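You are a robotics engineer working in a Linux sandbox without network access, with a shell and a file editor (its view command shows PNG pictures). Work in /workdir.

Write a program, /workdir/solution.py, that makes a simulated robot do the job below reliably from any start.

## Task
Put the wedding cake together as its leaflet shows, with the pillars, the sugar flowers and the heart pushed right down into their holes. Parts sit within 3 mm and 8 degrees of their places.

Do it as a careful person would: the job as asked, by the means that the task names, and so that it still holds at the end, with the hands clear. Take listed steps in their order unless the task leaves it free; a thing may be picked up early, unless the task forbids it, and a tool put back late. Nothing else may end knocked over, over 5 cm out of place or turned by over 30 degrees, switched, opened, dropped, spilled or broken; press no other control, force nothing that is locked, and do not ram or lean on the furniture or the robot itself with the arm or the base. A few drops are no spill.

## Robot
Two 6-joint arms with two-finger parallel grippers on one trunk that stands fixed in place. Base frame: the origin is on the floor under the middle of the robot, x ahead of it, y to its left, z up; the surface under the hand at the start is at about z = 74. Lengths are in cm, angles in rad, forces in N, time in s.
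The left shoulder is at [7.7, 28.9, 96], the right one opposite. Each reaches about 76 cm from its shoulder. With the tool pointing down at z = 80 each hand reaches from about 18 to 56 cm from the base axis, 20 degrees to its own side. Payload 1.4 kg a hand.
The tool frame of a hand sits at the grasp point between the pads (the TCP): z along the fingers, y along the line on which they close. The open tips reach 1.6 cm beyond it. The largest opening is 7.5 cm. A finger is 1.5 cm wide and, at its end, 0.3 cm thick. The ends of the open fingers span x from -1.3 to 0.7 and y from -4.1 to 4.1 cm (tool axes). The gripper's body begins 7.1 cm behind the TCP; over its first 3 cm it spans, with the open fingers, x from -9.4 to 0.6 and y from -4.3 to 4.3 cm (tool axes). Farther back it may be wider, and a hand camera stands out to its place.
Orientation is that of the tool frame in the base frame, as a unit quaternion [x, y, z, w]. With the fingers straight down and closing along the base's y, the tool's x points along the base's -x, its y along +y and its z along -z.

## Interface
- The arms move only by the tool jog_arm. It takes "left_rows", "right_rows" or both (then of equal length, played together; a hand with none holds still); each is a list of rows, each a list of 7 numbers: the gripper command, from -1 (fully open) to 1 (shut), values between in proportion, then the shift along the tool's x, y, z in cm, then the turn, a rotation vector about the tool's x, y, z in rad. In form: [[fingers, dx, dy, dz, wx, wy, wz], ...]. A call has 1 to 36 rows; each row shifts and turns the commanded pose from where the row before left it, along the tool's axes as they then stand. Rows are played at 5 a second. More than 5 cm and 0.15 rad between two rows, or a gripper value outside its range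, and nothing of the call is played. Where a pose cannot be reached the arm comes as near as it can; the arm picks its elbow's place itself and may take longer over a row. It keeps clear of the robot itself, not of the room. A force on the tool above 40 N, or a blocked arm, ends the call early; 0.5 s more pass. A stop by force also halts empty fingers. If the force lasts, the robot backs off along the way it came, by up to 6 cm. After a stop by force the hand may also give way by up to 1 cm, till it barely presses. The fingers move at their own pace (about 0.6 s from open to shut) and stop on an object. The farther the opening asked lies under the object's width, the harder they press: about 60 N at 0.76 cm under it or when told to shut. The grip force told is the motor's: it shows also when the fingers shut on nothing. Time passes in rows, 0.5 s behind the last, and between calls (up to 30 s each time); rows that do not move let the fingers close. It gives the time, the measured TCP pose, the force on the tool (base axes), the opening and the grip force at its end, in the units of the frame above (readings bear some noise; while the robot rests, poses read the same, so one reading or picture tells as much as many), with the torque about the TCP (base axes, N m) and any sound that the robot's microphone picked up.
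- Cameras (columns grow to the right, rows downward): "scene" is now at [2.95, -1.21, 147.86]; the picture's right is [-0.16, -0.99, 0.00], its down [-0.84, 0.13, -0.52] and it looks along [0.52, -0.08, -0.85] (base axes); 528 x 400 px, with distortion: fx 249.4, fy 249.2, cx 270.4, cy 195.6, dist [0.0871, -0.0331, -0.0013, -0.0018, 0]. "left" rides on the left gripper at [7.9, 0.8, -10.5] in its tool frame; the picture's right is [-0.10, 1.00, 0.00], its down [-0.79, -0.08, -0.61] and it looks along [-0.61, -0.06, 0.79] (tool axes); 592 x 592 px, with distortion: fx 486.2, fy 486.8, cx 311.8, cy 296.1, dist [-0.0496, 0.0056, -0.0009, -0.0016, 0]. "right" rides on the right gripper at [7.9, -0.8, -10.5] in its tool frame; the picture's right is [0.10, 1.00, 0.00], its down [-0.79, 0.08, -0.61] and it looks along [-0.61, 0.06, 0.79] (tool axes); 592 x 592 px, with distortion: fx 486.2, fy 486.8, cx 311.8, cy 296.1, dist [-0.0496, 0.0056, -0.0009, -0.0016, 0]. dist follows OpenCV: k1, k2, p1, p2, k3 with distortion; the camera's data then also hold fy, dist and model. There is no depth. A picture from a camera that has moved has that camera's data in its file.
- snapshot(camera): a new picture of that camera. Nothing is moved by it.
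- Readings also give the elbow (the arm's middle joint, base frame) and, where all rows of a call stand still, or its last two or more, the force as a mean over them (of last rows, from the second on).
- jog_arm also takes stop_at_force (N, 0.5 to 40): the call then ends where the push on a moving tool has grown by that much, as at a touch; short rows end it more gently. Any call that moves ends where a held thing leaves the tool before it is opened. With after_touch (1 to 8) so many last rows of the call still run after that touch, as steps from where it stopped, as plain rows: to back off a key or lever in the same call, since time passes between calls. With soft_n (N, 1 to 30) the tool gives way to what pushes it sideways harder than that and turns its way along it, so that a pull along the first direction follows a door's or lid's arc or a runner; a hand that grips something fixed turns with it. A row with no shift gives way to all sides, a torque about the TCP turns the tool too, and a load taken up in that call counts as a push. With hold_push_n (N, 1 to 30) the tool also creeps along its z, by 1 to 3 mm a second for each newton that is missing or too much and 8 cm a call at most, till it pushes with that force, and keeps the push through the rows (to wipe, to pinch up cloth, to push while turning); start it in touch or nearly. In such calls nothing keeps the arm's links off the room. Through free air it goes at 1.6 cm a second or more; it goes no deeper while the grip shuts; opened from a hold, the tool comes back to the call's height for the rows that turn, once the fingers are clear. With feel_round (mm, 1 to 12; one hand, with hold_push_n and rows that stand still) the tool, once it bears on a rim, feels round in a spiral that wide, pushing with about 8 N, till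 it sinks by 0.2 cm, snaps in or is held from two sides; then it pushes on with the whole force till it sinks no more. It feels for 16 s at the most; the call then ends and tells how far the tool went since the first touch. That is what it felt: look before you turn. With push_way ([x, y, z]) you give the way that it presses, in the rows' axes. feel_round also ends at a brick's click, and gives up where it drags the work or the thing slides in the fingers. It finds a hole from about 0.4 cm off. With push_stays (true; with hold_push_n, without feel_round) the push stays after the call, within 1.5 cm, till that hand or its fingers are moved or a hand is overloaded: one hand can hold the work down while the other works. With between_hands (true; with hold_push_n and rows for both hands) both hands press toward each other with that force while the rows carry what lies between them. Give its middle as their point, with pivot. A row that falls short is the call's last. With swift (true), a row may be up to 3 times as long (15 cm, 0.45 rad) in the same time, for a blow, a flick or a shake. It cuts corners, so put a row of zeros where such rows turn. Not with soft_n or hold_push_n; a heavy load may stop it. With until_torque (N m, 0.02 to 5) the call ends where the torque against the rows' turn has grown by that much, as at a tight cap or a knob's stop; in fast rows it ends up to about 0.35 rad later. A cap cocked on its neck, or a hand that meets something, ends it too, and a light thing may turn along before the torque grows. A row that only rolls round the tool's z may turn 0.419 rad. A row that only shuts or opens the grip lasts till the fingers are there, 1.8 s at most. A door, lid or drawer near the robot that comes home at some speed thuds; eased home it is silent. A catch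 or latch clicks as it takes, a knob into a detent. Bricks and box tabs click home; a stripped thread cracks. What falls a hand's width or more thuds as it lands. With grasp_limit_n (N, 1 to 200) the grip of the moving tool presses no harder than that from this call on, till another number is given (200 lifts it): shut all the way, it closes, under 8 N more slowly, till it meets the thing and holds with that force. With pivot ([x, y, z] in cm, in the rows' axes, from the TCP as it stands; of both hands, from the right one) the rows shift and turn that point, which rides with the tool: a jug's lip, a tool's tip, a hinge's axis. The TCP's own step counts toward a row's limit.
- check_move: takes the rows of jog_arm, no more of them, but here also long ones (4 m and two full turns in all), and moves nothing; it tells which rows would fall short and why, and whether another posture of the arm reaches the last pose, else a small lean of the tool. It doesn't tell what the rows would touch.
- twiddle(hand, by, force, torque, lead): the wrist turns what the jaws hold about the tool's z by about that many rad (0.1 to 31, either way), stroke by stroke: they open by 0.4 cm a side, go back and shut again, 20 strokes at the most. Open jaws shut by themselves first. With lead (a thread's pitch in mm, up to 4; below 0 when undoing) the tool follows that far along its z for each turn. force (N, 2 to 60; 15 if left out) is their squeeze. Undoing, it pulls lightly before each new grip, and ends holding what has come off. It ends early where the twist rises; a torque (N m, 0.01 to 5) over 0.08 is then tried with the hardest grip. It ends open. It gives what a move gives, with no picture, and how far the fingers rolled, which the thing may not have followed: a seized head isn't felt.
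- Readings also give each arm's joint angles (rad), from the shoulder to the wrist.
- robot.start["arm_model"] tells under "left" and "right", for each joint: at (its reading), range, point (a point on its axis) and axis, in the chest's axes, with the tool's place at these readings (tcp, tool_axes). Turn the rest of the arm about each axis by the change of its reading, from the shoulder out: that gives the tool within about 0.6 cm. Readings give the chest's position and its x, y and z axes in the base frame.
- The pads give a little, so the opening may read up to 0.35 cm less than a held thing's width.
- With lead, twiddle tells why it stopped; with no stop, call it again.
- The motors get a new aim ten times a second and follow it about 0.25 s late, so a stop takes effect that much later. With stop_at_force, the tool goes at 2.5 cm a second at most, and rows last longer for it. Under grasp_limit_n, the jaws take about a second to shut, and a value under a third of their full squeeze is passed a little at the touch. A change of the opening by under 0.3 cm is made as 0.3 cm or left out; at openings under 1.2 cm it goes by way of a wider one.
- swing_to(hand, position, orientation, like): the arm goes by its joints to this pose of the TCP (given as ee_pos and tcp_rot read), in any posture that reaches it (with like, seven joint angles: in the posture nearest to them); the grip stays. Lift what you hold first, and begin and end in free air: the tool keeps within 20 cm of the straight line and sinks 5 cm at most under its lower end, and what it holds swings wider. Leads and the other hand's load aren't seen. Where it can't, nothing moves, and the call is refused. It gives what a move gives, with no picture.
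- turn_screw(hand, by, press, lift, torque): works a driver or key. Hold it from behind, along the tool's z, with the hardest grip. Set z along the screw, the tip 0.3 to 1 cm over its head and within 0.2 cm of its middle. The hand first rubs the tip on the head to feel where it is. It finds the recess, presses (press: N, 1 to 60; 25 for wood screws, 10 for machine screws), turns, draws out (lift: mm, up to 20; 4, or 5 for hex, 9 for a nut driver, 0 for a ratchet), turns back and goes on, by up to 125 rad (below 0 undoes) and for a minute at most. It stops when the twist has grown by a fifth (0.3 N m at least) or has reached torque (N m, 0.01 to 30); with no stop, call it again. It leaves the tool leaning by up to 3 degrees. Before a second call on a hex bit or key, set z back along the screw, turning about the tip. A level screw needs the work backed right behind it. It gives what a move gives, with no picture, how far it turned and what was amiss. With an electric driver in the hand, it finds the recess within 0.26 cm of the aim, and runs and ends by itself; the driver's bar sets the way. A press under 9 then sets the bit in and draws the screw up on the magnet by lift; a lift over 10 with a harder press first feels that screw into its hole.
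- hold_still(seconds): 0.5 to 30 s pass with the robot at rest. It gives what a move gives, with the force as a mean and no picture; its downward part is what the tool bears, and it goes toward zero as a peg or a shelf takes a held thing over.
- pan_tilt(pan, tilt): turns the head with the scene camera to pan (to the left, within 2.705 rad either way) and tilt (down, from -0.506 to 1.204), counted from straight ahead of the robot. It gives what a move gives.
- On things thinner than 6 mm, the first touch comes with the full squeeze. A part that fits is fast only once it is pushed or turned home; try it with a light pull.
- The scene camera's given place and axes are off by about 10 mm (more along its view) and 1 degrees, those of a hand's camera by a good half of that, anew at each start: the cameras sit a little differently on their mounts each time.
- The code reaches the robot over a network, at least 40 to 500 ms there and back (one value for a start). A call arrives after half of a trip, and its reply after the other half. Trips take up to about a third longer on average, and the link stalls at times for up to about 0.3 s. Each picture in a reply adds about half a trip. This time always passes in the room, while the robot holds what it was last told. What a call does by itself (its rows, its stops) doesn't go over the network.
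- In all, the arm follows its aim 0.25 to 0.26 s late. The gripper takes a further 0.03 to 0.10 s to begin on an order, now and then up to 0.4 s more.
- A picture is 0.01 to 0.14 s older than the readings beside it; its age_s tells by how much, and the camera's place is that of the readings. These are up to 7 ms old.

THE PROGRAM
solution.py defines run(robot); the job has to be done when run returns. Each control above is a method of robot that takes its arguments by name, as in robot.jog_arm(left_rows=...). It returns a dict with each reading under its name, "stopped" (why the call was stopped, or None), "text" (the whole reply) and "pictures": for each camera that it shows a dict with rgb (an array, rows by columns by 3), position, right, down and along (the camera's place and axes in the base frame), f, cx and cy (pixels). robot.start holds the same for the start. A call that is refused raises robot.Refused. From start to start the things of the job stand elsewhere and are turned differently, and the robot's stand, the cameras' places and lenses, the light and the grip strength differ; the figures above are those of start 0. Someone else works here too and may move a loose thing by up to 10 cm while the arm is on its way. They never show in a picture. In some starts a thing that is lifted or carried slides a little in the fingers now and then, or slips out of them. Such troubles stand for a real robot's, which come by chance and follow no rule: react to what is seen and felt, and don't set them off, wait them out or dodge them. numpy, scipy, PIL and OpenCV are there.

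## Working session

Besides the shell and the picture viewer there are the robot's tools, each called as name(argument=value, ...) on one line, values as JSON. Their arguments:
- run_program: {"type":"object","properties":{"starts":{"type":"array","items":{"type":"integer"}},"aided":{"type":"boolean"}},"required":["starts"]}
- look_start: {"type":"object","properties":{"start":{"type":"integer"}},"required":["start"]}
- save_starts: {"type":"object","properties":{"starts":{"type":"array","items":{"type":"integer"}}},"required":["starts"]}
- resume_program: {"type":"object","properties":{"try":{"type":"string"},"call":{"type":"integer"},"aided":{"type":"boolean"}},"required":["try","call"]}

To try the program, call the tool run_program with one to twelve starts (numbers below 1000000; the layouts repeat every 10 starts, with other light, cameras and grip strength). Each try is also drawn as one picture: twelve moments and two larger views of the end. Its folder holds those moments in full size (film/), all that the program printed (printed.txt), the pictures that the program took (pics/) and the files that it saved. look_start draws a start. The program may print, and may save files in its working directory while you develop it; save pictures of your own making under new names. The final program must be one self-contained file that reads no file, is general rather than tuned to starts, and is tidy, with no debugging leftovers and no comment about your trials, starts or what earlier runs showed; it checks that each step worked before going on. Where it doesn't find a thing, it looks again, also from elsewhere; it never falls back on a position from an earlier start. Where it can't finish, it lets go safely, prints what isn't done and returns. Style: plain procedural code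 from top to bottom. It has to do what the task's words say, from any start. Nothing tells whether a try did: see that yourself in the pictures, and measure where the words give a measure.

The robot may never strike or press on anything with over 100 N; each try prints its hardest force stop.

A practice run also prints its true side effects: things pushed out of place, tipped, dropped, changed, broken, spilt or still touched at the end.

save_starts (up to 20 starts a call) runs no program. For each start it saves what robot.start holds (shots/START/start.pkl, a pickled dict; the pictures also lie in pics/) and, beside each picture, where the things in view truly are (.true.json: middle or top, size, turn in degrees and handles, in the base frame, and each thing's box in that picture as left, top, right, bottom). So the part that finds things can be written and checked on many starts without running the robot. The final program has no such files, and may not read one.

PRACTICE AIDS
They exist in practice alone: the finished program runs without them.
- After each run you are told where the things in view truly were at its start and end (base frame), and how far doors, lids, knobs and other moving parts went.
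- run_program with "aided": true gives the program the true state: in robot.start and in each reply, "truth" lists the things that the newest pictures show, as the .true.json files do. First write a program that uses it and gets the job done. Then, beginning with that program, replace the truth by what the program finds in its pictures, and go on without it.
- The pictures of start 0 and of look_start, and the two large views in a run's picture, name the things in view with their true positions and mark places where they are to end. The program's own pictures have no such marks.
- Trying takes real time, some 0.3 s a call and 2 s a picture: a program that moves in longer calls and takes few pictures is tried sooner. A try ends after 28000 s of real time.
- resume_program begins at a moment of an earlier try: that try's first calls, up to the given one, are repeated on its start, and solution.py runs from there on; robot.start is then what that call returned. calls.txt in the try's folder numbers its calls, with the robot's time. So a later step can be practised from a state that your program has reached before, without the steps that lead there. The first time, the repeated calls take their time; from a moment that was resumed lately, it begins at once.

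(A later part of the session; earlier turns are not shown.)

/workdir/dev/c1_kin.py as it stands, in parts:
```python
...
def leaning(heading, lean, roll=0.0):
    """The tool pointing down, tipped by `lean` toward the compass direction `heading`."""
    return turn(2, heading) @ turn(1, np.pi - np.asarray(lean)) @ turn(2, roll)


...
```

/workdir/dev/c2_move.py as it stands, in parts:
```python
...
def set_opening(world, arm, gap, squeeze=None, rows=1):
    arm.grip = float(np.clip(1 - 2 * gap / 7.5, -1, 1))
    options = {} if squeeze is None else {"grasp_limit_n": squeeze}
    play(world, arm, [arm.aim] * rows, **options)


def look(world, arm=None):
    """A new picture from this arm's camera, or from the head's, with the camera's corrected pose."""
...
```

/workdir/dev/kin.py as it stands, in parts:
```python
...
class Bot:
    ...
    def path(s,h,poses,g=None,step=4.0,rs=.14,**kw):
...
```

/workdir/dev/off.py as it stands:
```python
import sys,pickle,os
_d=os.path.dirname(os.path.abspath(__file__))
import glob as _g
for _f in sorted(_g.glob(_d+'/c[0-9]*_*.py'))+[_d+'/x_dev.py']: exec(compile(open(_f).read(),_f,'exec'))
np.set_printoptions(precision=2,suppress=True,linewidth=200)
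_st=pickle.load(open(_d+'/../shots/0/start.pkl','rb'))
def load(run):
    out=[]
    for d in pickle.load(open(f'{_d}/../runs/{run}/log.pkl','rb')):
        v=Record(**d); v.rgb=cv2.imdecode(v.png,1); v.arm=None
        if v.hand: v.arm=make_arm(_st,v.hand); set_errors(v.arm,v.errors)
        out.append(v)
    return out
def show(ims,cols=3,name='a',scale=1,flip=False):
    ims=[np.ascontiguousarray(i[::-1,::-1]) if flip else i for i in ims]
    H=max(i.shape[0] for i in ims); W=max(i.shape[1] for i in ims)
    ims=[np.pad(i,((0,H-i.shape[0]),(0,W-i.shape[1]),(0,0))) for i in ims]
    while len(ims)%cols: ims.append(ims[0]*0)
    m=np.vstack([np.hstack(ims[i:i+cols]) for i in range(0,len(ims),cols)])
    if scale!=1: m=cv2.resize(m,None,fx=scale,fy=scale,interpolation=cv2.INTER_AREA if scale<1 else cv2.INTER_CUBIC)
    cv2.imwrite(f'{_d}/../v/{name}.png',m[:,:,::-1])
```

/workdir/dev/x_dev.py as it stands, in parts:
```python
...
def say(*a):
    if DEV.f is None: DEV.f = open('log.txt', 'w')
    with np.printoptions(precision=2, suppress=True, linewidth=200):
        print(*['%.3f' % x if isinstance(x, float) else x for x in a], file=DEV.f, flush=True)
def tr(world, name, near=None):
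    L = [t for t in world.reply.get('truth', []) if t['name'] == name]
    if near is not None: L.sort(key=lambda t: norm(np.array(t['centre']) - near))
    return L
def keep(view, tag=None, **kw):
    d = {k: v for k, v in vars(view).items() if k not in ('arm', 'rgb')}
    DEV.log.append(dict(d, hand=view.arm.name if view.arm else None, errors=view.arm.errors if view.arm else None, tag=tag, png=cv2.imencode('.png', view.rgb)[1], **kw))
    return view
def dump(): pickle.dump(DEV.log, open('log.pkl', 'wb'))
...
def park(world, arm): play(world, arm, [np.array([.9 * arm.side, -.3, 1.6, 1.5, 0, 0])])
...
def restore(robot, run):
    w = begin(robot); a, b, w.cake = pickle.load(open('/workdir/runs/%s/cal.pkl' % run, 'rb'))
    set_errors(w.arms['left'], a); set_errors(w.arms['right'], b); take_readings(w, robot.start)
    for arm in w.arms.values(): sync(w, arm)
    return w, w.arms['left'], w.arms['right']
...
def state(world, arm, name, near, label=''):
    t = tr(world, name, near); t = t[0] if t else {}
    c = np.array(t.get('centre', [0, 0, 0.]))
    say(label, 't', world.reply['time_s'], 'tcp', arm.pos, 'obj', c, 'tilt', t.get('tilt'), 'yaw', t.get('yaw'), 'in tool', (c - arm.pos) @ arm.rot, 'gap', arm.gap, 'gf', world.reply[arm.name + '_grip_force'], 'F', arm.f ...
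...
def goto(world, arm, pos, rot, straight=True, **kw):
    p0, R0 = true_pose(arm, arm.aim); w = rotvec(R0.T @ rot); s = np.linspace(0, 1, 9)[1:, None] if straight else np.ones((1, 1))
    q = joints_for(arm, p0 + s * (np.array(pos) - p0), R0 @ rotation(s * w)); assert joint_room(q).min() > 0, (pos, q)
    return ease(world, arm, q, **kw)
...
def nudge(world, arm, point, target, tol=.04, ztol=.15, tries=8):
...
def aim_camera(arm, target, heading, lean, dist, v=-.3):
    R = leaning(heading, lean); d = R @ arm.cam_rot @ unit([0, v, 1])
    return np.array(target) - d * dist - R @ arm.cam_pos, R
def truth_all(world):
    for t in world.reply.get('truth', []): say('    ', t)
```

```bash
cd /workdir; cat runs/010_start3/log.txt | cut -c1-260; cat > dev/o <<'E'
#!/bin/bash
cd /workdir; python3 -c "exec(open('/workdir/dev/off.py').read().replace('os.path.dirname(os.path.abspath(__file__))','\"/workdir/dev\"'));import sys;exec(sys.stdin.read())"
E
chmod +x dev/o; dev/o <<'E'
V=load('010_start3'); print([(i,v.tag,v.hand) for i,v in enumerate(V)])
show([v.rgb for v in V[:20]],5,flip=True,scale=.6)
E
```

```text
(2, array([ 0.01, -0.04,  0.18]))
before t 75.100 tcp [49.73 18.   82.76] obj [43.7 23.1 78.7] tilt 0 yaw -68.000 in tool [7.99 3.73 1.04] gap 4.000 gf 0.000 F [ 0.6 -0.2 -0.4] [] None
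gripped t 78.100 tcp [49.72 18.01 82.76] obj [43.7 23.1 78.7] tilt 0 yaw -68.000 in tool [7.98 3.72 1.04] gap 0.000 gf 30.600 F [ 1.2 -0.5 -0.3] [] None
lifted t 80.900 tcp [ 49.8   17.82 105.4 ] obj [43.7 23.1 78.7] tilt 0 yaw -68.000 in tool [17.3   4.06 21.49] gap 0.000 gf 30.600 F [-5.9  1.9 -4.2] [] None
[ 0.   -0.01  0.01 -0.01  0.01  0.01]
shown t 92.300 tcp [ 43.74  16.16 104.01] obj [43.7 23.1 78.7] tilt 0 yaw -68.000 in tool [11.09  6.73 22.81] gap 0.000 gf 30.600 F [ 3.7 -1.5  2.4] [] None
down t 102.700 tcp [49.96 17.89 84.22] obj [43.7 23.1 78.7] tilt 0 yaw -68.000 in tool [8.82 3.78 2.16] gap 0.000 gf 30.800 F [-0.3  0.4  1.8] [] None
released t 106.700 tcp [ 49.8   17.91 103.22] obj [43.7 23.1 78.7] tilt 0 yaw -68.000 in tool [16.33  3.78 19.61] gap 4.000 gf 0.000 F [-5.8  1.2 -3.8] [] None
(2, array([-0.03,  0.01, -0.06]))
before t 117.100 tcp [31.67 24.15 78.31] obj [31.9 24.1 76.6] tilt 0 yaw -147.000 in tool [0.44 0.01 1.67] gap 7.500 gf 0.100 F [-0.8 -0.8  0.4] [] None
gripped t 120.300 tcp [31.7  24.16 78.32] obj [31.9 24.  76.6] tilt 0 yaw -148.000 in tool [ 0.45 -0.11  1.68] gap 4.500 gf 13.500 F [-0.7  0.1  1.1] [] None
lifted t 123.000 tcp [31.46 24.27 99.34] obj [31.  24.4 97.8] tilt 1 yaw -148.000 in tool [1.01 0.04 1.26] gap 4.420 gf 8.700 F [-0.5 -0.2 -2.5] [] None
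[ 0.    0.01  0.02 -0.01 -0.   -0.  ]
shown t 129.800 tcp [ 43.52  16.3  100.71] obj [43.1 16.6 99. ] tilt 0 yaw -154.000 in tool [1.12 0.17 1.38] gap 4.420 gf 8.500 F [-3.9  1.8 -3.8] [] None
down t 139.500 tcp [31.76 24.16 78.52] obj [31.9 24.  76.7] tilt 0 yaw -148.000 in tool [ 0.55 -0.12  1.74] gap 4.420 gf 8.700 F [0.5 0.5 1.5] [] None
released t 143.800 tcp [31.52 24.2  97.48] obj [31.9 23.9 76.6] tilt 0 yaw -148.000 in tool [ 7.5  -0.16 19.49] gap 7.500 gf 0.100 F [-1.3  0.7 -2.4] [] None
(2, array([ 0.02, -0.04,  0.16]))
before t 157.200 tcp [42.98 36.07 85.49] obj [43.2 36.2 80.7] tilt 0 yaw -97.000 in tool [ 1.58 -0.06  4.53] gap 3.920 gf 0.100 F [ 0.7 -0.4  0. ] [] None
gripped t 160.000 tcp [42.94 36.13 85.48] obj [43.3 36.1 80.8] tilt 1 yaw -97.000 in tool [ 1.53 -0.29  4.42] gap 1.500 gf 30.200 F [ 1.4 -0.4  0.1] [] None
lifted t 162.700 tcp [ 42.97  36.04 107.68] obj [ 42.8  36.1 103. ] tilt 1 yaw -97.000 in tool [1.95 0.18 4.26] gap 1.500 gf 30.900 F [-4.  -1.3 -3.9] [] None
[-0.   -0.02  0.02 -0.02  0.    0.01]
shown t 170.300 tcp [ 43.58  16.29 108.08] obj [ 43.7  16.6 103.3] tilt 2 yaw -152.000 in tool [1.92 0.33 4.38] gap 1.500 gf 30.700 F [-3.4  0.4 -2.9] [] None
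down t 181.900 tcp [43.95 36.72 88.18] obj [43.8 36.5 83.6] tilt 8 yaw -106.000 in tool [ 2.28 -0.05  3.98] gap 1.500 gf 31.200 F [-1.6  0.6  9.6] [] None
released t 185.800 tcp [ 42.93  36.13 105.63] obj [43.4 36.3 80.8] tilt 0 yaw -108.000 in tool [ 9.67 -0.17 22.87] gap 4.000 gf 0.000 F [-4.1 -0.4 -3.6] [] None
(2, array([-1.7 ,  1.37, -9.23]))
before t 195.400 tcp [33.59  9.02 85.05] obj [32.2 10.3 74.8] tilt 0 yaw 9.000 in tool [6.18 1.53 8.25] gap 5.000 gf 0.000 F [-3.   2.4  9.4] ['left hand out of reach, approached as far as the arm can: row 1 (row 1: the arm would meet the other arm; short by 3
gripped t 198.800 tcp [32.66 10.03 83.41] obj [32.2 10.3 74.8] tilt 0 yaw 9.000 in tool [4.06 0.3  7.61] gap 0.000 gf 11.900 F [0.5 0.5 0.9] [] None
lifted t 201.600 tcp [ 30.52  11.22 103.67] obj [32.2 10.3 74.8] tilt 0 yaw 9.000 in tool [12.66  1.13 25.99] gap 0.000 gf 12.100 F [ 0.7 -0.3 -1.7] [] None
[-0.01 -0.17 -0.04  0.09 -0.   -0.01]
shown t 208.300 tcp [ 42.08  16.98 106.54] obj [32.2 10.3 74.8] tilt 0 yaw 9.000 in tool [23.37 -7.78 23.3 ] gap 0.000 gf 11.900 F [-4.6  0.7 -2.9] [] None
down t 219.200 tcp [33.04  9.19 83.51] obj [32.2 10.3 74.8] tilt 0 yaw 9.000 in tool [5.33 1.45 6.87] gap 0.000 gf 11.700 F [-0.4 -0.1  1.1] [] None
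released t 223.400 tcp [29.33 13.17 97.15] obj [32.2 10.3 74.8] tilt 0 yaw 9.000 in tool [ 4.5  -3.51 21.98] gap 5.050 gf 1.000 F [  8.   -3.  -17.9] [] None
     {'name': 'bottom cake tier', 'centre': [45.5, -5.0, 78.1], 'size': [24.0, 24.0, 8.2], 'yaw': -90.0, 'tilt': 0, 'foot_top_z': [74.0, 82.2]}
     {'name': 'middle cake tier', 'centre': [43.7, 23.1, 78.7], 'size': [13.8, 13.8, 9.5], 'yaw': -68.0, 'tilt': 0, 'foot_top_z': [74.0, 83.5]}
     {'name': 'top cake tier', 'centre': [31.9, 23.9, 76.6], 'size': [5.5, 5.5, 5.2], 'yaw': -148.0, 'tilt': 0, 'foot_top_z': [74.0, 79.2]}
     {'name': 'cake pillar', 'centre': [37.3, 36.9, 80.7], 'size': [1.6, 1.6, 12.5], 'yaw': -97.0, 'tilt': 0, 'foot_top_z': [74.5, 87.0]}
     {'name': 'pillar collar', 'centre': [62.3, 21.3, 74.8], 'size': [2.7, 2.7, 1.6], 'yaw': -114.0, 'tilt': 0, 'foot_top_z': [74.0, 75.6]}
     {'name': 'cake pillar', 'centre': [43.4, 36.3, 80.8], 'size': [1.6, 1.6, 12.5], 'yaw': -108.0, 'tilt': 0, 'foot_top_z': [74.5, 87.0]}
     {'name': 'pillar collar', 'centre': [32.2, 10.3, 74.8], 'size': [2.7, 2.7, 1.6], 'yaw': 9.0, 'tilt': 0, 'foot_top_z': [74.0, 75.6]}
     {'name': 'cake pillar', 'centre': [49.2, 35.5, 80.7], 'size': [1.6, 1.6, 12.5], 'yaw': -97.0, 'tilt': 0, 'foot_top_z': [74.5, 87.0]}
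     {'name': 'pillar collar', 'centre': [29.9, 35.9, 74.8], 'size': [2.7, 2.7, 1.6], 'yaw': 8.0, 'tilt': 0, 'foot_top_z': [74.0, 75.6]}
     {'name': 'sugar rose', 'centre': [28.6, -50.0, 75.0], 'size': [2.8, 2.7, 4.4], 'yaw': -96.0, 'tilt': 69, 'foot_top_z': [72.5, 77.4]}
     {'name': 'sugar rose', 'centre': [27.5, 4.6, 76.2], 'size': [2.8, 2.7, 4.4], 'yaw': -7.0, 'tilt': 0, 'foot_top_z': [74.0, 78.4]}
     {'name': 'sugar rose', 'centre': [32.9, -42.2, 76.1], 'size': [2.8, 2.7, 4.4], 'yaw': 58.0, 'tilt': 140, 'foot_top_z': [73.2, 79.1]}
     {'name': 'sugar rosebud', 'centre': [28.7, -4.0, 76.1], 'size': [2.4, 2.3, 4.1], 'yaw': -23.0, 'tilt': 2, 'foot_top_z': [74.0, 78.2]}
     {'name': 'sugar rosebud', 'centre': [38.3, -28.0, 76.8], 'size': [2.4, 2.3, 4.1], 'yaw': -52.0, 'tilt': 0, 'foot_top_z': [74.8, 78.9]}
     {'name': 'large sugar rose', 'centre': [27.0, -46.7, 75.8], 'size': [4.0, 3.8, 5.3], 'yaw': -26.0, 'tilt': 87, 'foot_top_z': [73.0, 78.6]}
     {'name': 'flower holder', 'centre': [38.3, -30.6, 75.6], 'size': [21.0, 17.0, 3.2], 'yaw': -90.0, 'tilt': 0, 'foot_top_z': [74.0, 77.2]}
[(0, 'middle cake tier', 'left'), (1, 'middle cake tier', 'left'), (2, 'middle cake tier', 'right'), (3, 'middle cake tier', 'right'), (4, 'middle cake tier', 'left'), (5, 'top cake tier', 'left'), (6, 'top cake tier', 'left'), (7, 'top cake tier', 'right'), (8, 'top cake tier', 'right'), (9, 'top cake tier', 'left'), (10, 'cake pillar', 'left'), (11, 'cake pillar', 'left'), (12, 'cake pillar', 'right'), (13, 'cake pillar', 'right'), (14, 'cake pillar', 'left'), (15, 'pillar collar', 'left'), (16, 'pillar collar', 'left'), (17, 'pillar collar', 'right'), (18, 'pillar collar', 'right'), (19, 'pillar collar', 'left'), (20, 'block', 'right'), (21, 'leaflet', 'right')]
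```

View /workdir/v/a.png

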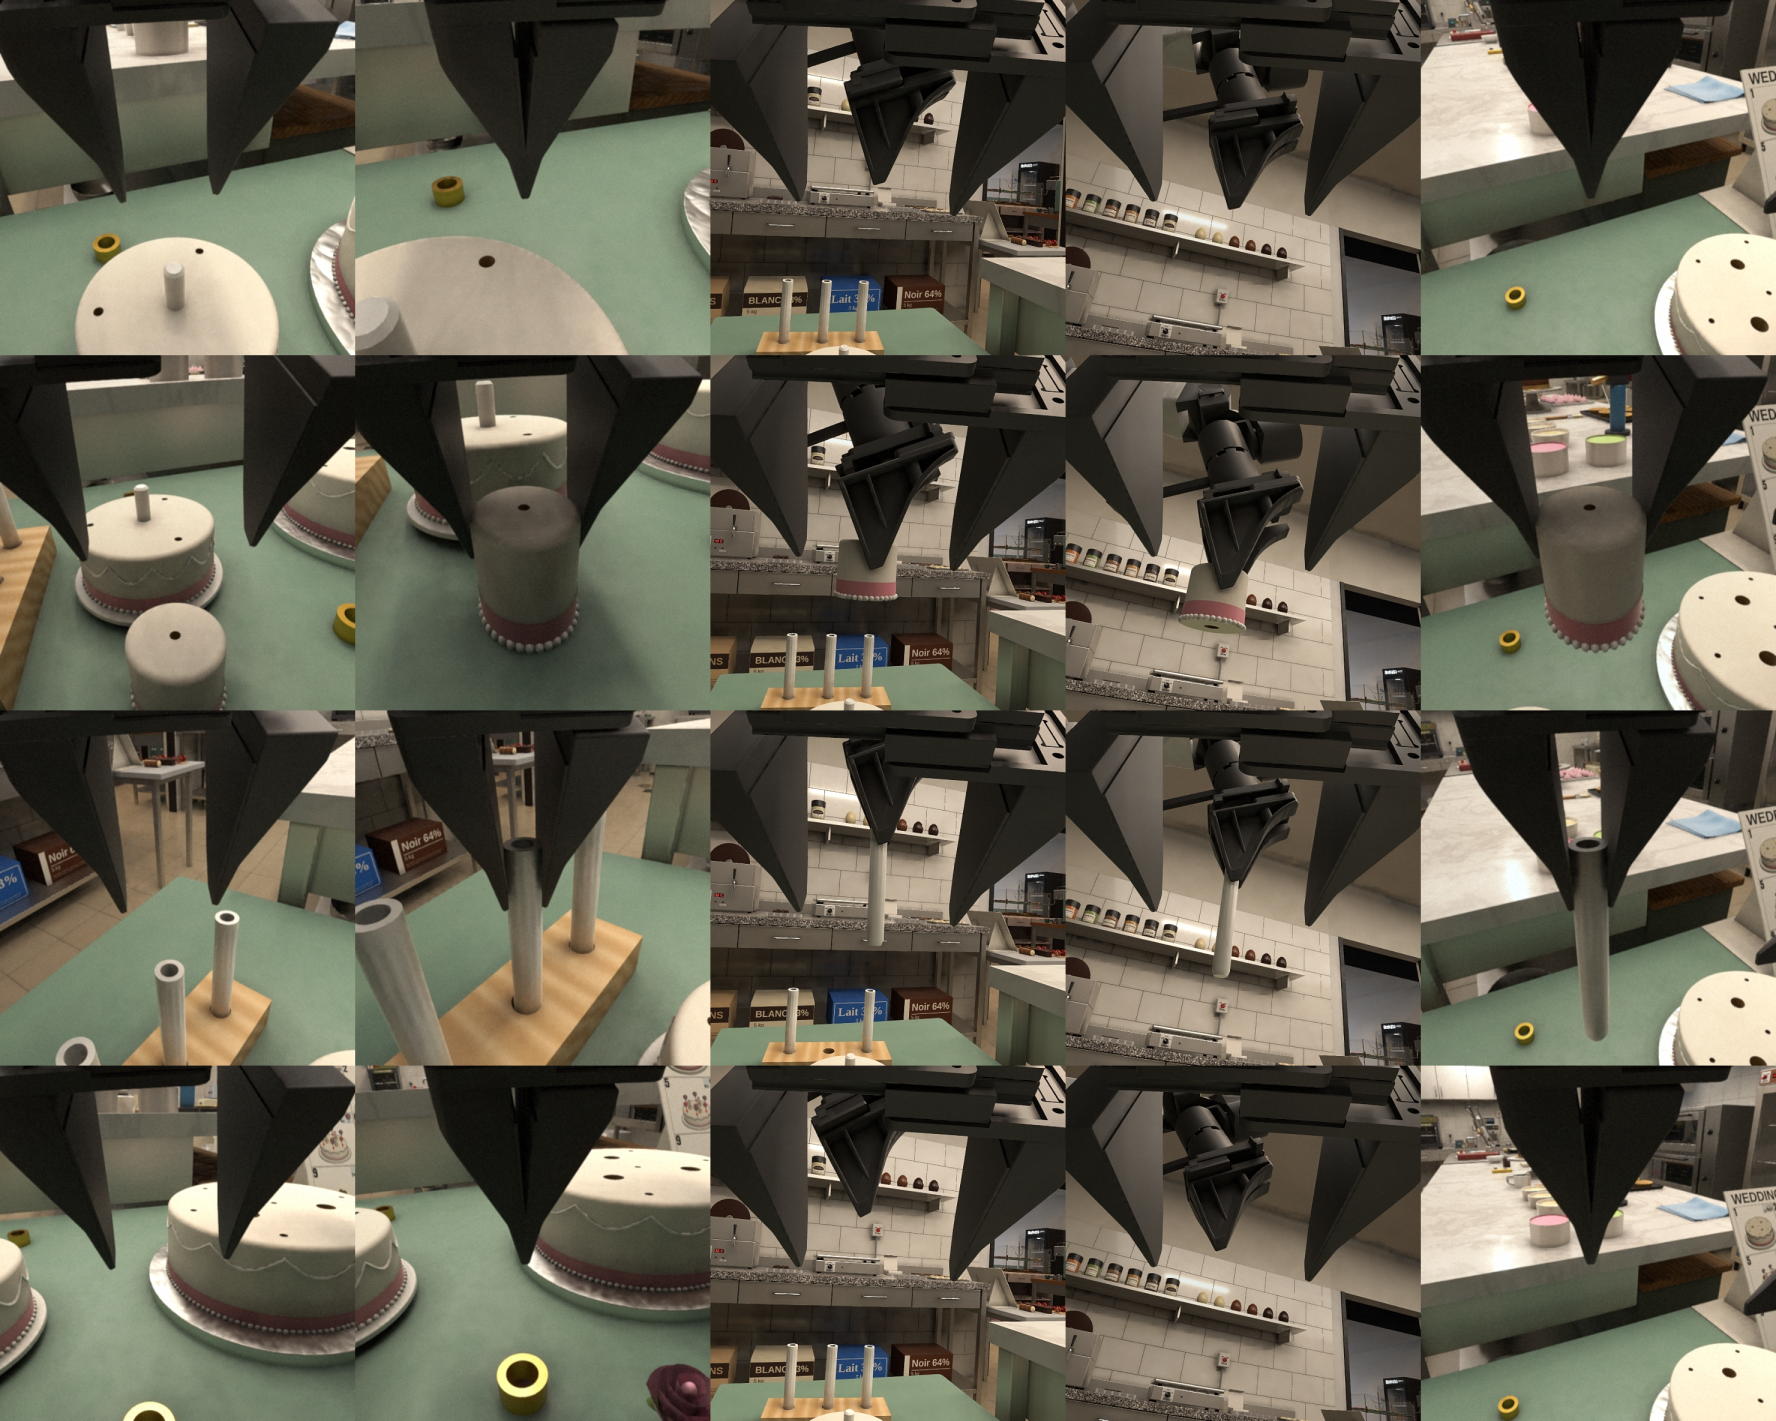

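```bash
cd /workdir; dev/o <<'E'
V=load('010_start3')
def c(i,x,y,s): 
    im=V[i].rgb[::-1,::-1][y-s:y+s,x-s:x+s]; return cv2.resize(im,(592,592),interpolation=cv2.INTER_CUBIC)
show([c(5,250,330,140),c(8,245,420,70),c(13,262,420,50),c(0,290,470,120),V[20].rgb[::-1,::-1],V[21].rgb[::-1,::-1]],3)
E
```

```text
(no output)
```

View /workdir/v/a.png

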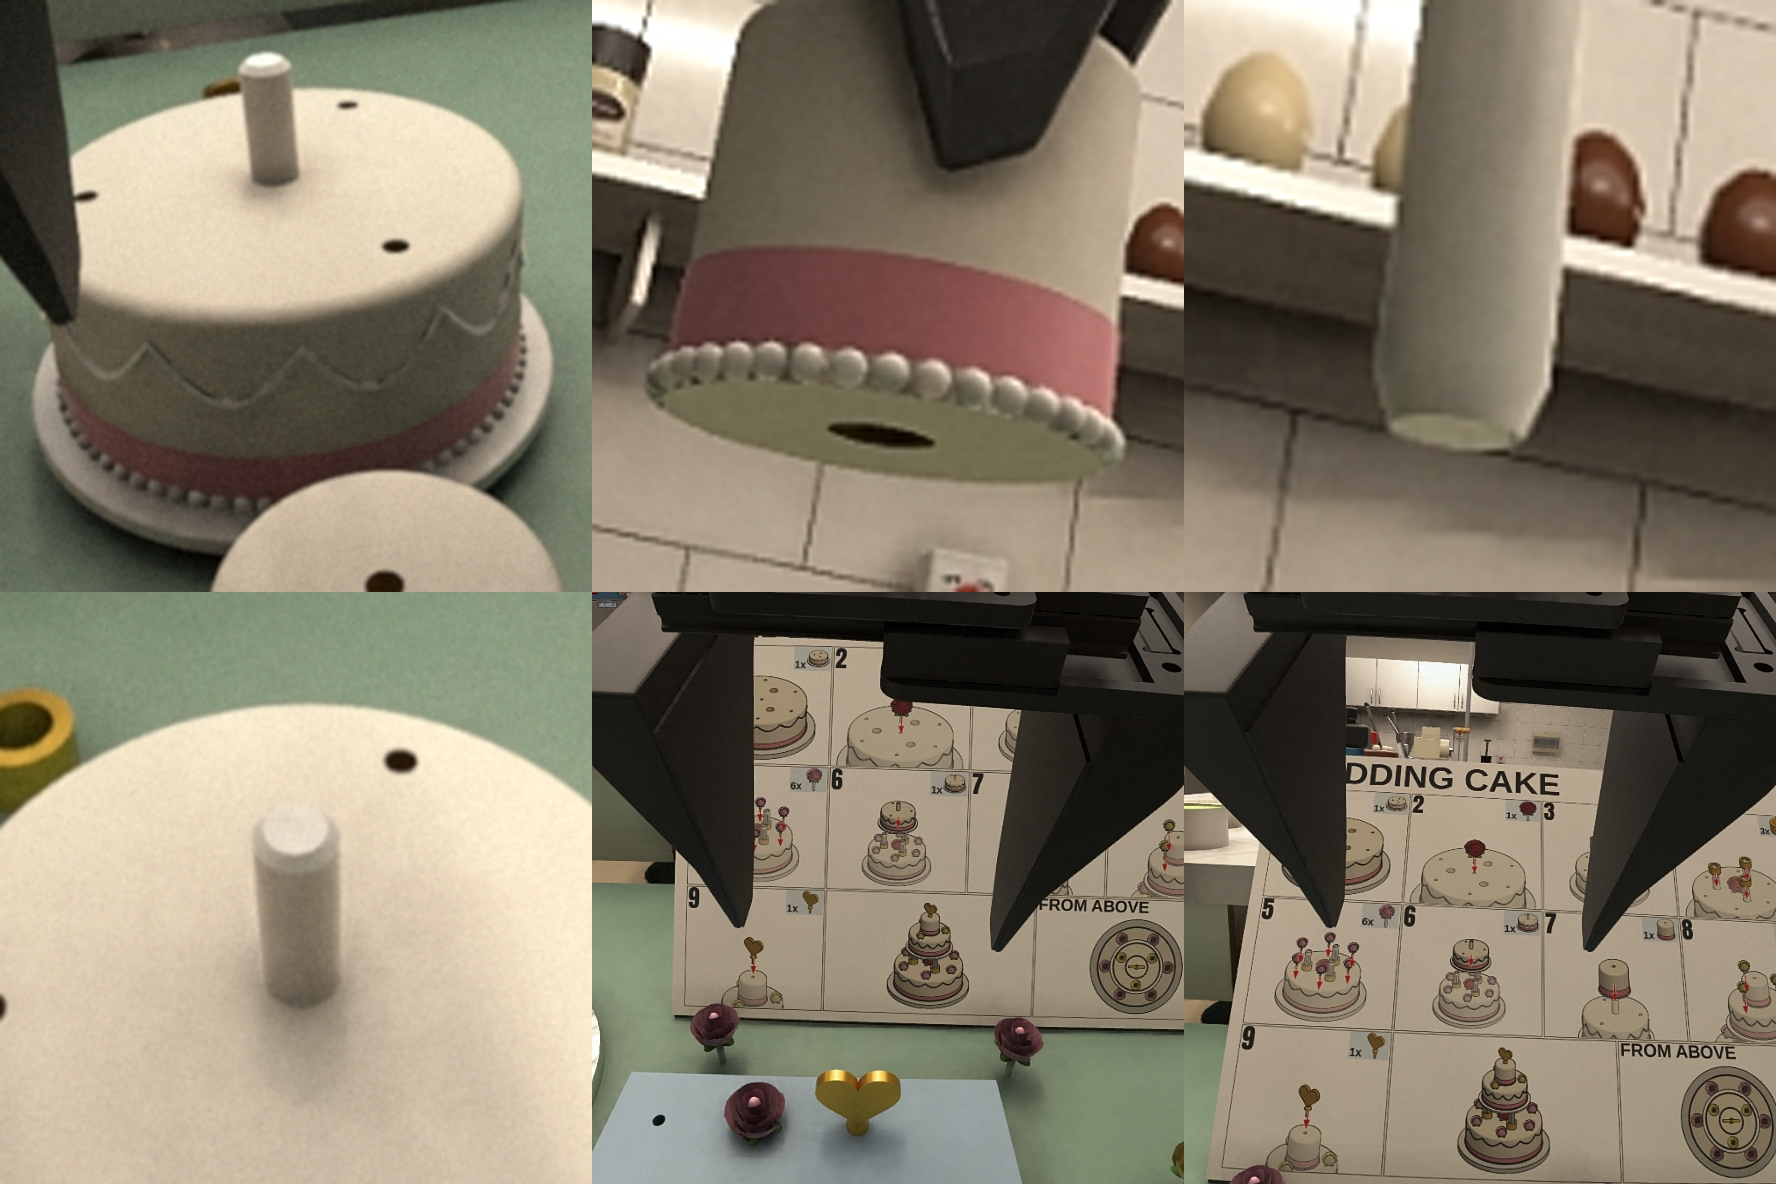

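```bash
cd /workdir; cat > dev/e7.py <<'E'
def run(robot):
    w, L, R = restore(robot, '006_start3'); G = np.array([0, 0, .7])
    show_at = np.array([44., 16, 99])
    name = 'middle cake tier'; H = np.array([50, 17.9, 82.3]); rot = leaning(-.2, .4)
    for k in range(2):
        p = H - rot @ G; goto(w, L, p + [0, 0, 20], rot, False); set_opening(w, L, 4); goto(w, L, p + [0, 0, 9], rot); keep(look(w, L), name)
        H[:2] = tr(w, name)[0]['centre'][:2]
    p = H - rot @ G; goto(w, L, p + [0, 0, 4], rot)
    goto(w, L, p, rot); say(nudge(w, L, G, H, .1, tries=3)); state(w, L, name, H, 'before')
    set_opening(w, L, 0, 200, 5); state(w, L, name, H, 'gripped'); keep(look(w, L), name)
    goto(w, L, p + [0, 0, 22], rot, speed=.5); state(w, L, name, L.pos, 'lifted'); say((L.q - L.aim) * 1000)
    goto(w, L, show_at + [0, 0, 8] - rot @ G, rot, speed=.5)
    for lean in (1.0, 1.45):
        goto(w, R, *aim_camera(R, show_at, 1.25, lean, 31), False); keep(look(w, R), name); state(w, L, name, L.pos, 'shown')
    keep(look(w, L), name)
    goto(w, L, p + [0, 0, 22], rot, speed=.5); goto(w, L, p + [0, 0, 5], rot, speed=.5); goto(w, L, p, rot, speed=.3); state(w, L, name, H, 'down')
    set_opening(w, L, 4, rows=3); goto(w, L, p + [0, 0, 20], rot); state(w, L, name, H, 'released'); dump()
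    park(w, L)
    goto(w, R, *aim_camera(R, [44, -33.5, 80], -.1, .1, 24), False); keep(look(w, R), 'block'); truth_all(w)
    name = 'heart topper'; H = np.array([43.8, -33.5, 80.9]); t = tr(w, name)
    if t: H[:2] = t[0]['centre'][:2]
    rot = leaning(0, .4); p = H - rot @ G
    goto(w, R, p + [0, 0, 9], rot); set_opening(w, R, 6); goto(w, R, p, rot); say(nudge(w, R, G, H, .1, tries=3)); keep(look(w, R), name); state(w, R, name, H, 'before')
    set_opening(w, R, 0, 30, 5); state(w, R, name, H, 'gripped'); keep(look(w, R), name)
    goto(w, R, p + [0, 0, 12], rot); state(w, R, name, R.pos, 'lifted'); keep(look(w, R), name)
    goto(w, R, [42, -12, 102], rot)
    for lean in (1.0, 1.45):
        goto(w, L, *aim_camera(L, [42, -12, 98], -1.0, lean, 28), False); keep(look(w, L), name); state(w, R, name, R.pos, 'shown')
    dump()
E
./mk dev/c1_kin.py dev/c2_move.py dev/c3_cal.py dev/x_dev.py dev/e7.py
```

```text
(no output)
```

resume_program(try="runs/006_start3", call=52, aided=true)

```text
start 3: the program ran to its end; ended at 138 s after 47 calls; force stops 0; side effects: cake heart is still touched; picture: runs/011_start3/film.png
truly, at the start (base frame, cm): bottom cake tier middle [45.5, -5.0, 78.1], turned -90.0 degrees; middle cake tier middle [50.0, 17.9, 78.7], turned -71.0 degrees; top cake tier middle [31.9, 24.1, 76.6], turned -147.0 degrees; cake pillar middle [37.3, 36.9, 80.7], turned -97.0 degrees; pillar collar middle [62.3, 21.3, 74.8], turned -114.0 degrees; cake pillar middle [43.2, 36.2, 80.7], turned -97.0 degrees; pillar collar middle [32.2, 10.3, 74.8], turned 9.0 degrees; cake pillar middle [49.2, 35.6, 80.7], turned -97.0 degrees; pillar collar middle [29.9, 35.9, 74.8], turned 8.0 degrees; sugar rose middle [49.6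, -43.0, 76.2], turned 149.0 degrees; sugar rose middle [50.2, -24.1, 76.2], turned -104.0 degrees; sugar rose middle [28.6, -50.0, 75.0], turned -96.0 degrees; sugar rose middle [27.5, 4.6, 76.2], turned -7.0 degrees; sugar rose middle [32.9, -42.2, 76.1], turned 58.0 degrees; sugar rose middle [43.8, -28.0, 77.0], turned -90.0 degrees; sugar rosebud middle [28.7, -4.0, 76.1], turned -23.0 degrees
truly, at the end (base frame, cm): bottom cake tier middle [45.5, -5.0, 78.1], turned -90.0 degrees; middle cake tier middle [43.7, 23.1, 78.7], turned -68.0 degrees; top cake tier middle [31.9, 24.1, 76.6], turned -147.0 degrees; cake pillar middle [37.3, 36.9, 80.7], turned -97.0 degrees; pillar collar middle [62.3, 21.3, 74.8], turned -114.0 degrees; cake pillar middle [43.2, 36.2, 80.7], turned -97.0 degrees; pillar collar middle [32.2, 10.3, 74.8], turned 9.0 degrees; cake pillar middle [49.2, 35.6, 80.7], turned -97.0 degrees; sugar rose middle [49.6, -43.0, 76.2], turned 149.0 degrees; sugar rose middle [50.2, -24.1, 76.2], turned -104.0 degrees; sugar rose middle [28.6, -50.0, 75.0], turned -96.0 degrees; sugar rose middle [27.5, 4.6, 76.2], turned -7.0 degrees; sugar rose middle [32.9, -42.2, 76.1], turned 58.0 degrees; sugar rose middle [43.7, -28.0, 77.0], turned -90.0 degrees; sugar rosebud middle [28.7, -4.0, 76.1], turned -23.0 degrees; sugar rosebud middle [41.6, -50.2, 76.0], turned -54.0 degrees
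```

```bash
cd /workdir; cat runs/011_start3/log.txt | cut -c1-260 | grep -v "'name': '\(sugar\|cake pi\|pillar\)"; dev/o <<'E'
V=load('011_start3'); print([(i,v.tag,v.hand) for i,v in enumerate(V)])
show([v.rgb for v in V[1:13]],4,flip=True,scale=.8)
E
```

```text
(2, array([ 0.06, -0.11,  0.3 ]))
before t 81.800 tcp [49.68 18.06 82.65] obj [43.7 23.1 78.7] tilt 0 yaw -68.000 in tool [7.89 3.65 1.08] gap 4.000 gf 0.100 F [0.6 0.6 0.1] [] None
gripped t 83.800 tcp [49.67 18.06 82.66] obj [43.7 23.1 78.7] tilt 0 yaw -68.000 in tool [7.89 3.66 1.08] gap 0.000 gf 40.100 F [ 0.8 -0.5  0. ] [] None
lifted t 87.600 tcp [ 49.92  17.89 105.25] obj [43.7 23.1 78.7] tilt 0 yaw -68.000 in tool [17.36  3.81 21.32] gap 0.000 gf 40.300 F [-3.5  1.9 -1.9] [] None
[  0.7  -15.06  13.74 -17.05   5.4    7.29]
shown t 94.400 tcp [ 44.52  15.82 106.9 ] obj [43.7 23.1 78.7] tilt 0 yaw -68.000 in tool [13.04  7.1  25.07] gap 0.000 gf 40.300 F [ 3.1 -0.7  2.3] [] None
shown t 97.000 tcp [ 44.5   15.82 106.91] obj [43.7 23.1 78.7] tilt 0 yaw -68.000 in tool [13.04  7.09 25.09] gap 0.000 gf 40.600 F [ 4.4 -0.8  1.5] [] None
down t 104.800 tcp [49.91 17.88 84.2 ] obj [43.7 23.1 78.7] tilt 0 yaw -68.000 in tool [8.71 3.95 2.15] gap 0.000 gf 39.900 F [-1.2 -0.4  2. ] [] None
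released t 108.600 tcp [ 49.89  17.73 103.14] obj [43.7 23.1 78.7] tilt 0 yaw -68.000 in tool [16.46  4.13 19.41] gap 4.000 gf 0.100 F [-4.5  1.3 -2.5] [] None
     {'name': 'bottom cake tier', 'centre': [45.5, -5.0, 78.1], 'size': [24.0, 24.0, 8.2], 'yaw': -90.0, 'tilt': 0, 'foot_top_z': [74.0, 82.2]}
     {'name': 'middle cake tier', 'centre': [43.7, 23.1, 78.7], 'size': [13.8, 13.8, 9.5], 'yaw': -68.0, 'tilt': 0, 'foot_top_z': [74.0, 83.5]}
     {'name': 'top cake tier', 'centre': [31.9, 24.1, 76.6], 'size': [5.5, 5.5, 5.2], 'yaw': -147.0, 'tilt': 0, 'foot_top_z': [74.0, 79.2]}
     {'name': 'large sugar rose', 'centre': [27.0, -46.7, 75.8], 'size': [4.0, 3.8, 5.3], 'yaw': -26.0, 'tilt': 87, 'foot_top_z': [73.0, 78.6]}
     {'name': 'flower holder', 'centre': [38.3, -30.6, 75.6], 'size': [21.0, 17.0, 3.2], 'yaw': -90.0, 'tilt': 0, 'foot_top_z': [74.0, 77.2]}
(2, array([ 0.09, -0.03,  0.12]))
before t 123.700 tcp [ 43.45 -33.46  81.43] obj [0. 0. 0.] tilt None yaw None in tool [71.05 33.59 58.84] gap 6.000 gf 0.200 F [0.4 0.7 0.2] [] None
gripped t 126.300 tcp [ 43.45 -33.46  81.43] obj [0. 0. 0.] tilt None yaw None in tool [70.94 33.59 58.98] gap 4.050 gf 25.600 F [-0.9 -0.2 -0.7] [] None
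lifted t 128.400 tcp [ 43.21 -33.47  92.26] obj [0. 0. 0.] tilt None yaw None in tool [73.93 33.73 69.97] gap 4.050 gf 25.900 F [-0.1  0.9 -1.9] [] None
shown t 135.600 tcp [ 42.07 -12.05 102.26] obj [0. 0. 0.] tilt None yaw None in tool [78.99 11.24 77.5 ] gap 4.050 gf 26.100 F [-3.3 -2.2 -3.3] [] None
shown t 138.000 tcp [ 42.07 -12.02 102.27] obj [0. 0. 0.] tilt None yaw None in tool [79.14 11.41 77.33] gap 4.050 gf 26.300 F [-3.  -2.9 -2. ] [] None
[(0, 'middle cake tier', 'left'), (1, 'middle cake tier', 'left'), (2, 'middle cake tier', 'left'), (3, 'middle cake tier', 'right'), (4, 'middle cake tier', 'right'), (5, 'middle cake tier', 'left'), (6, 'block', 'right'), (7, 'heart topper', 'right'), (8, 'heart topper', 'right'), (9, 'heart topper', 'right'), (10, 'heart topper', 'left'), (11, 'heart topper', 'left')]
```

View /workdir/v/a.png

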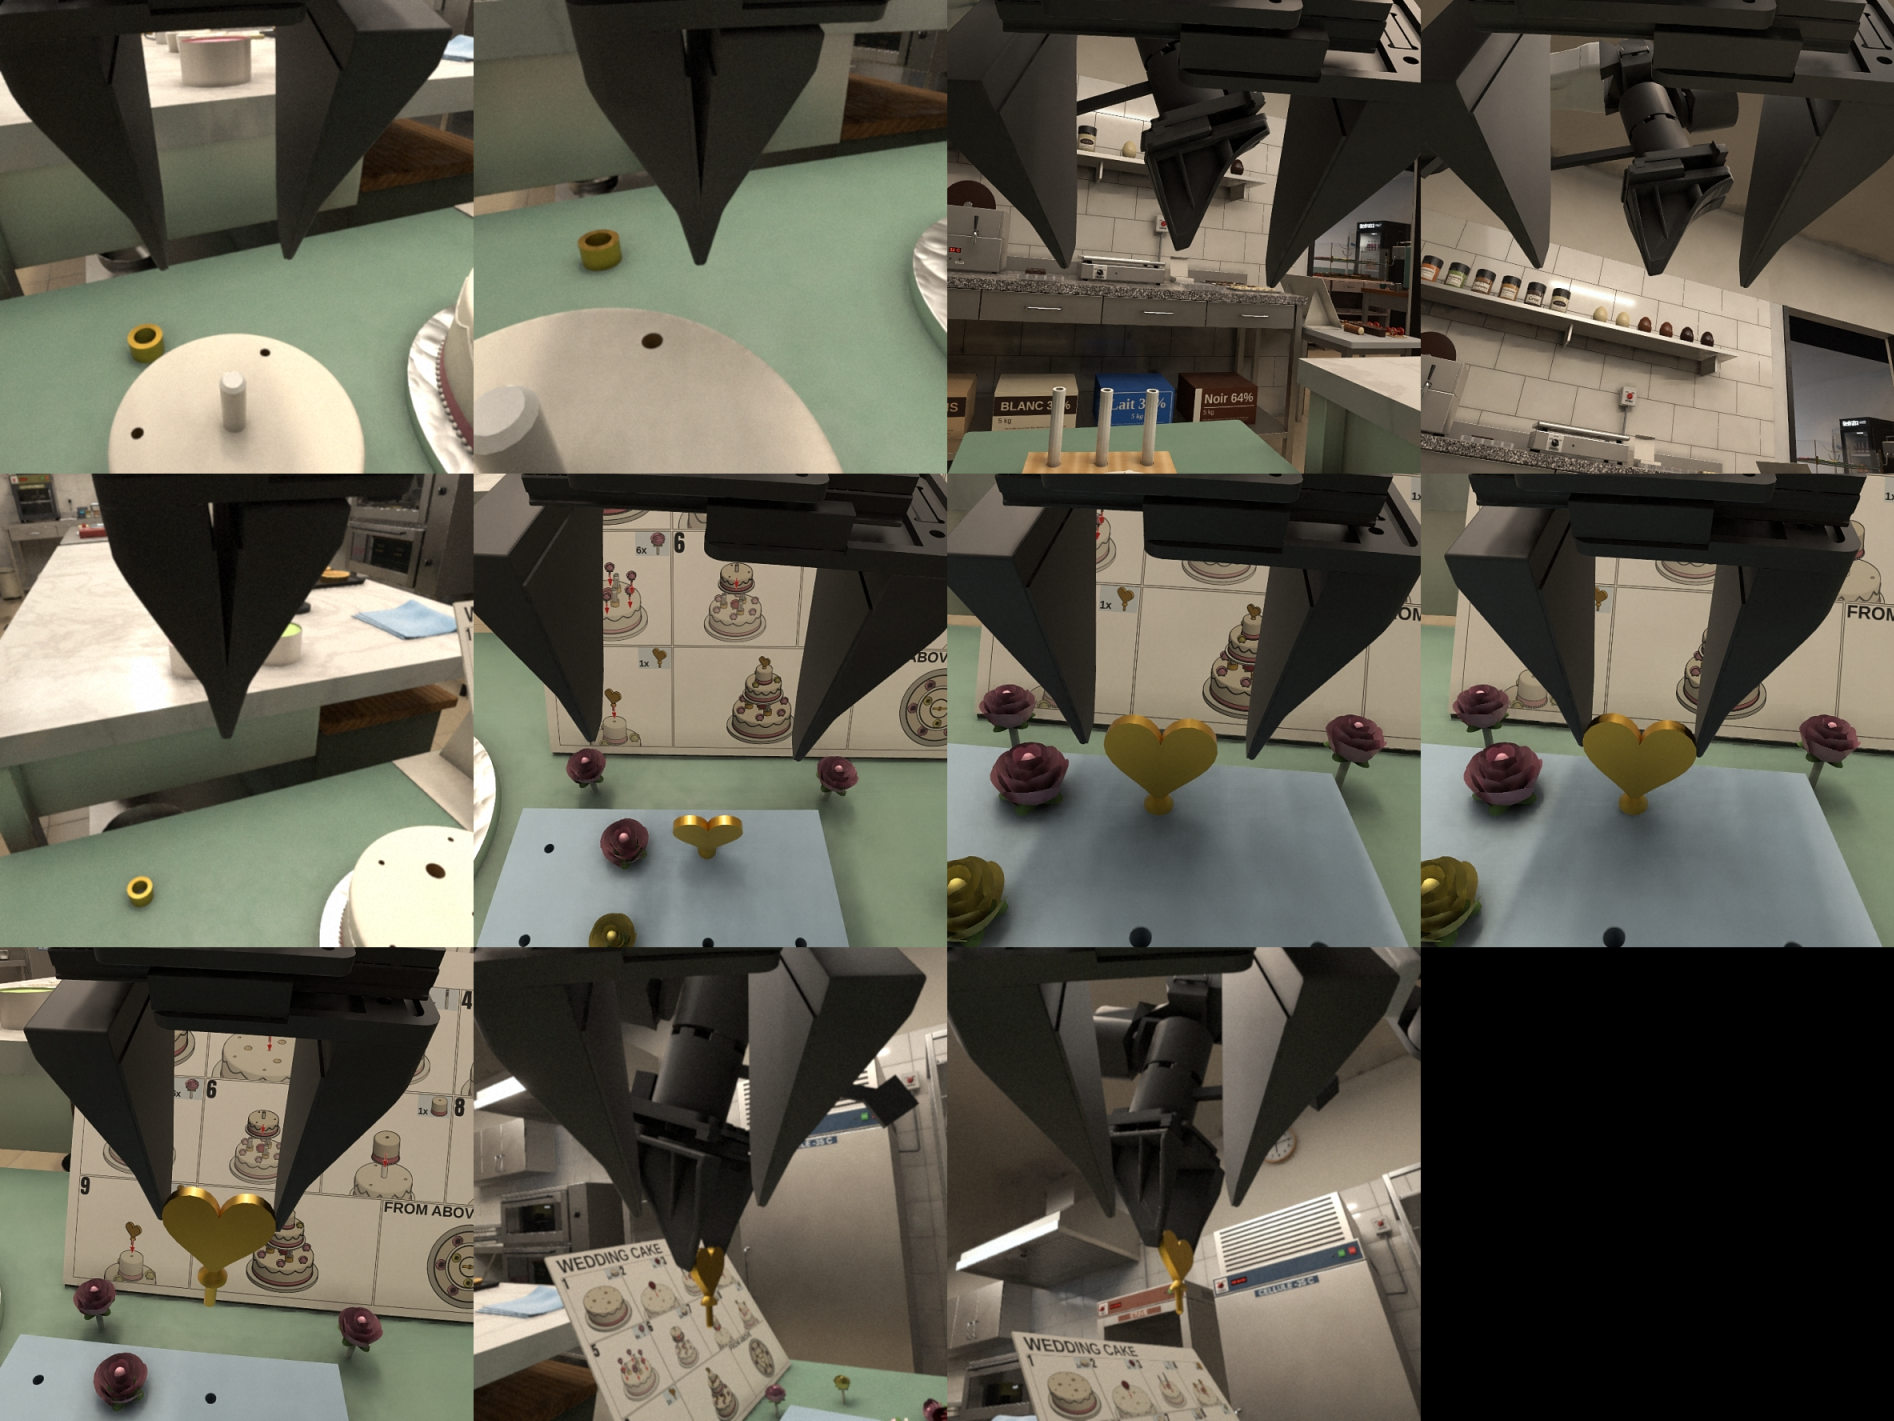

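```bash
cd /workdir; sed -n 50,66p runs/011_start3/calls.txt | cut -c1-150; dev/o <<'E'
V=load('011_start3')
show([v.rgb for v in V[:2]],4,flip=True,scale=.6)
E
```

```text
50 56.2 s jog_arm
51 56.3 s snapshot
52 60.5 s jog_arm
53 61.3 s swing_to
54 62.1 s swing_to
55 66.3 s jog_arm
56 67.3 s jog_arm
57 69.4 s jog_arm
58 69.4 s snapshot
59 71.5 s jog_arm
60 72.3 s jog_arm
61 74.4 s jog_arm
62 74.5 s snapshot
63 76.3 s jog_arm
64 78.2 s jog_arm
65 79.3 s jog_arm
66 80.6 s jog_arm
```

View /workdir/v/a.png

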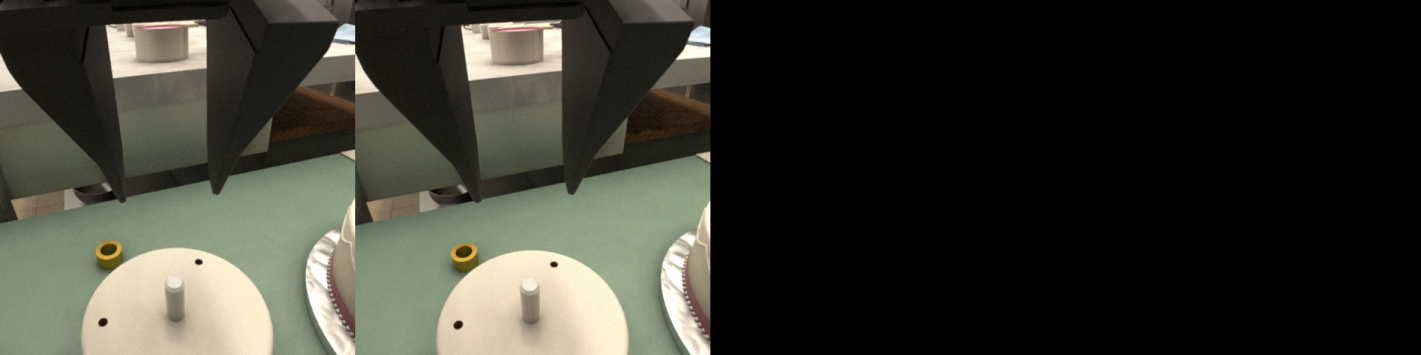

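```bash
cd /workdir; cat > dev/e7.py <<'E'
def run(robot):
    w, L, R = restore(robot, '006_start3'); G = np.array([0, 0, .7])
    show_at = np.array([44., 16, 99])
    name = 'middle cake tier'; H = np.array([50, 17.9, 82.1]); rot = leaning(-.2, .4)
    for k in range(2):
        p = H - rot @ G; goto(w, L, p + [0, 0, 9], rot, False); set_opening(w, L, 4); keep(look(w, L), name)
        goto(w, L, p + [0, 0, 3], rot); goto(w, L, p, rot)
        H[:2] = tr(w, name)[0]['centre'][:2]
    say(nudge(w, L, G, H, .1, tries=3)); state(w, L, name, H, 'before')
    set_opening(w, L, 0, 200, 5); state(w, L, name, H, 'gripped'); keep(look(w, L), name)
    goto(w, L, p + [0, 0, 22], rot, speed=.5); state(w, L, name, L.pos, 'lifted'); say((L.q - L.aim) * 1000)
    goto(w, L, show_at + [0, 0, 8] - rot @ G, rot, speed=.5)
    for lean in (1.0, 1.45):
        goto(w, R, *aim_camera(R, show_at, 1.25, lean, 31), False); keep(look(w, R), name); state(w, L, name, L.pos, 'shown')
    keep(look(w, L), name)
    goto(w, L, show_at + [0, 0, 16] - rot @ G, rot, speed=.5)
    goto(w, R, *aim_camera(R, show_at + [0, 0, 8], 1.25, 1.65, 25), False); keep(look(w, R), name); state(w, L, name, L.pos, 'shown')
    dump()
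E
./mk dev/c1_kin.py dev/c2_move.py dev/c3_cal.py dev/x_dev.py dev/e7.py
```

```text
(no output)
```

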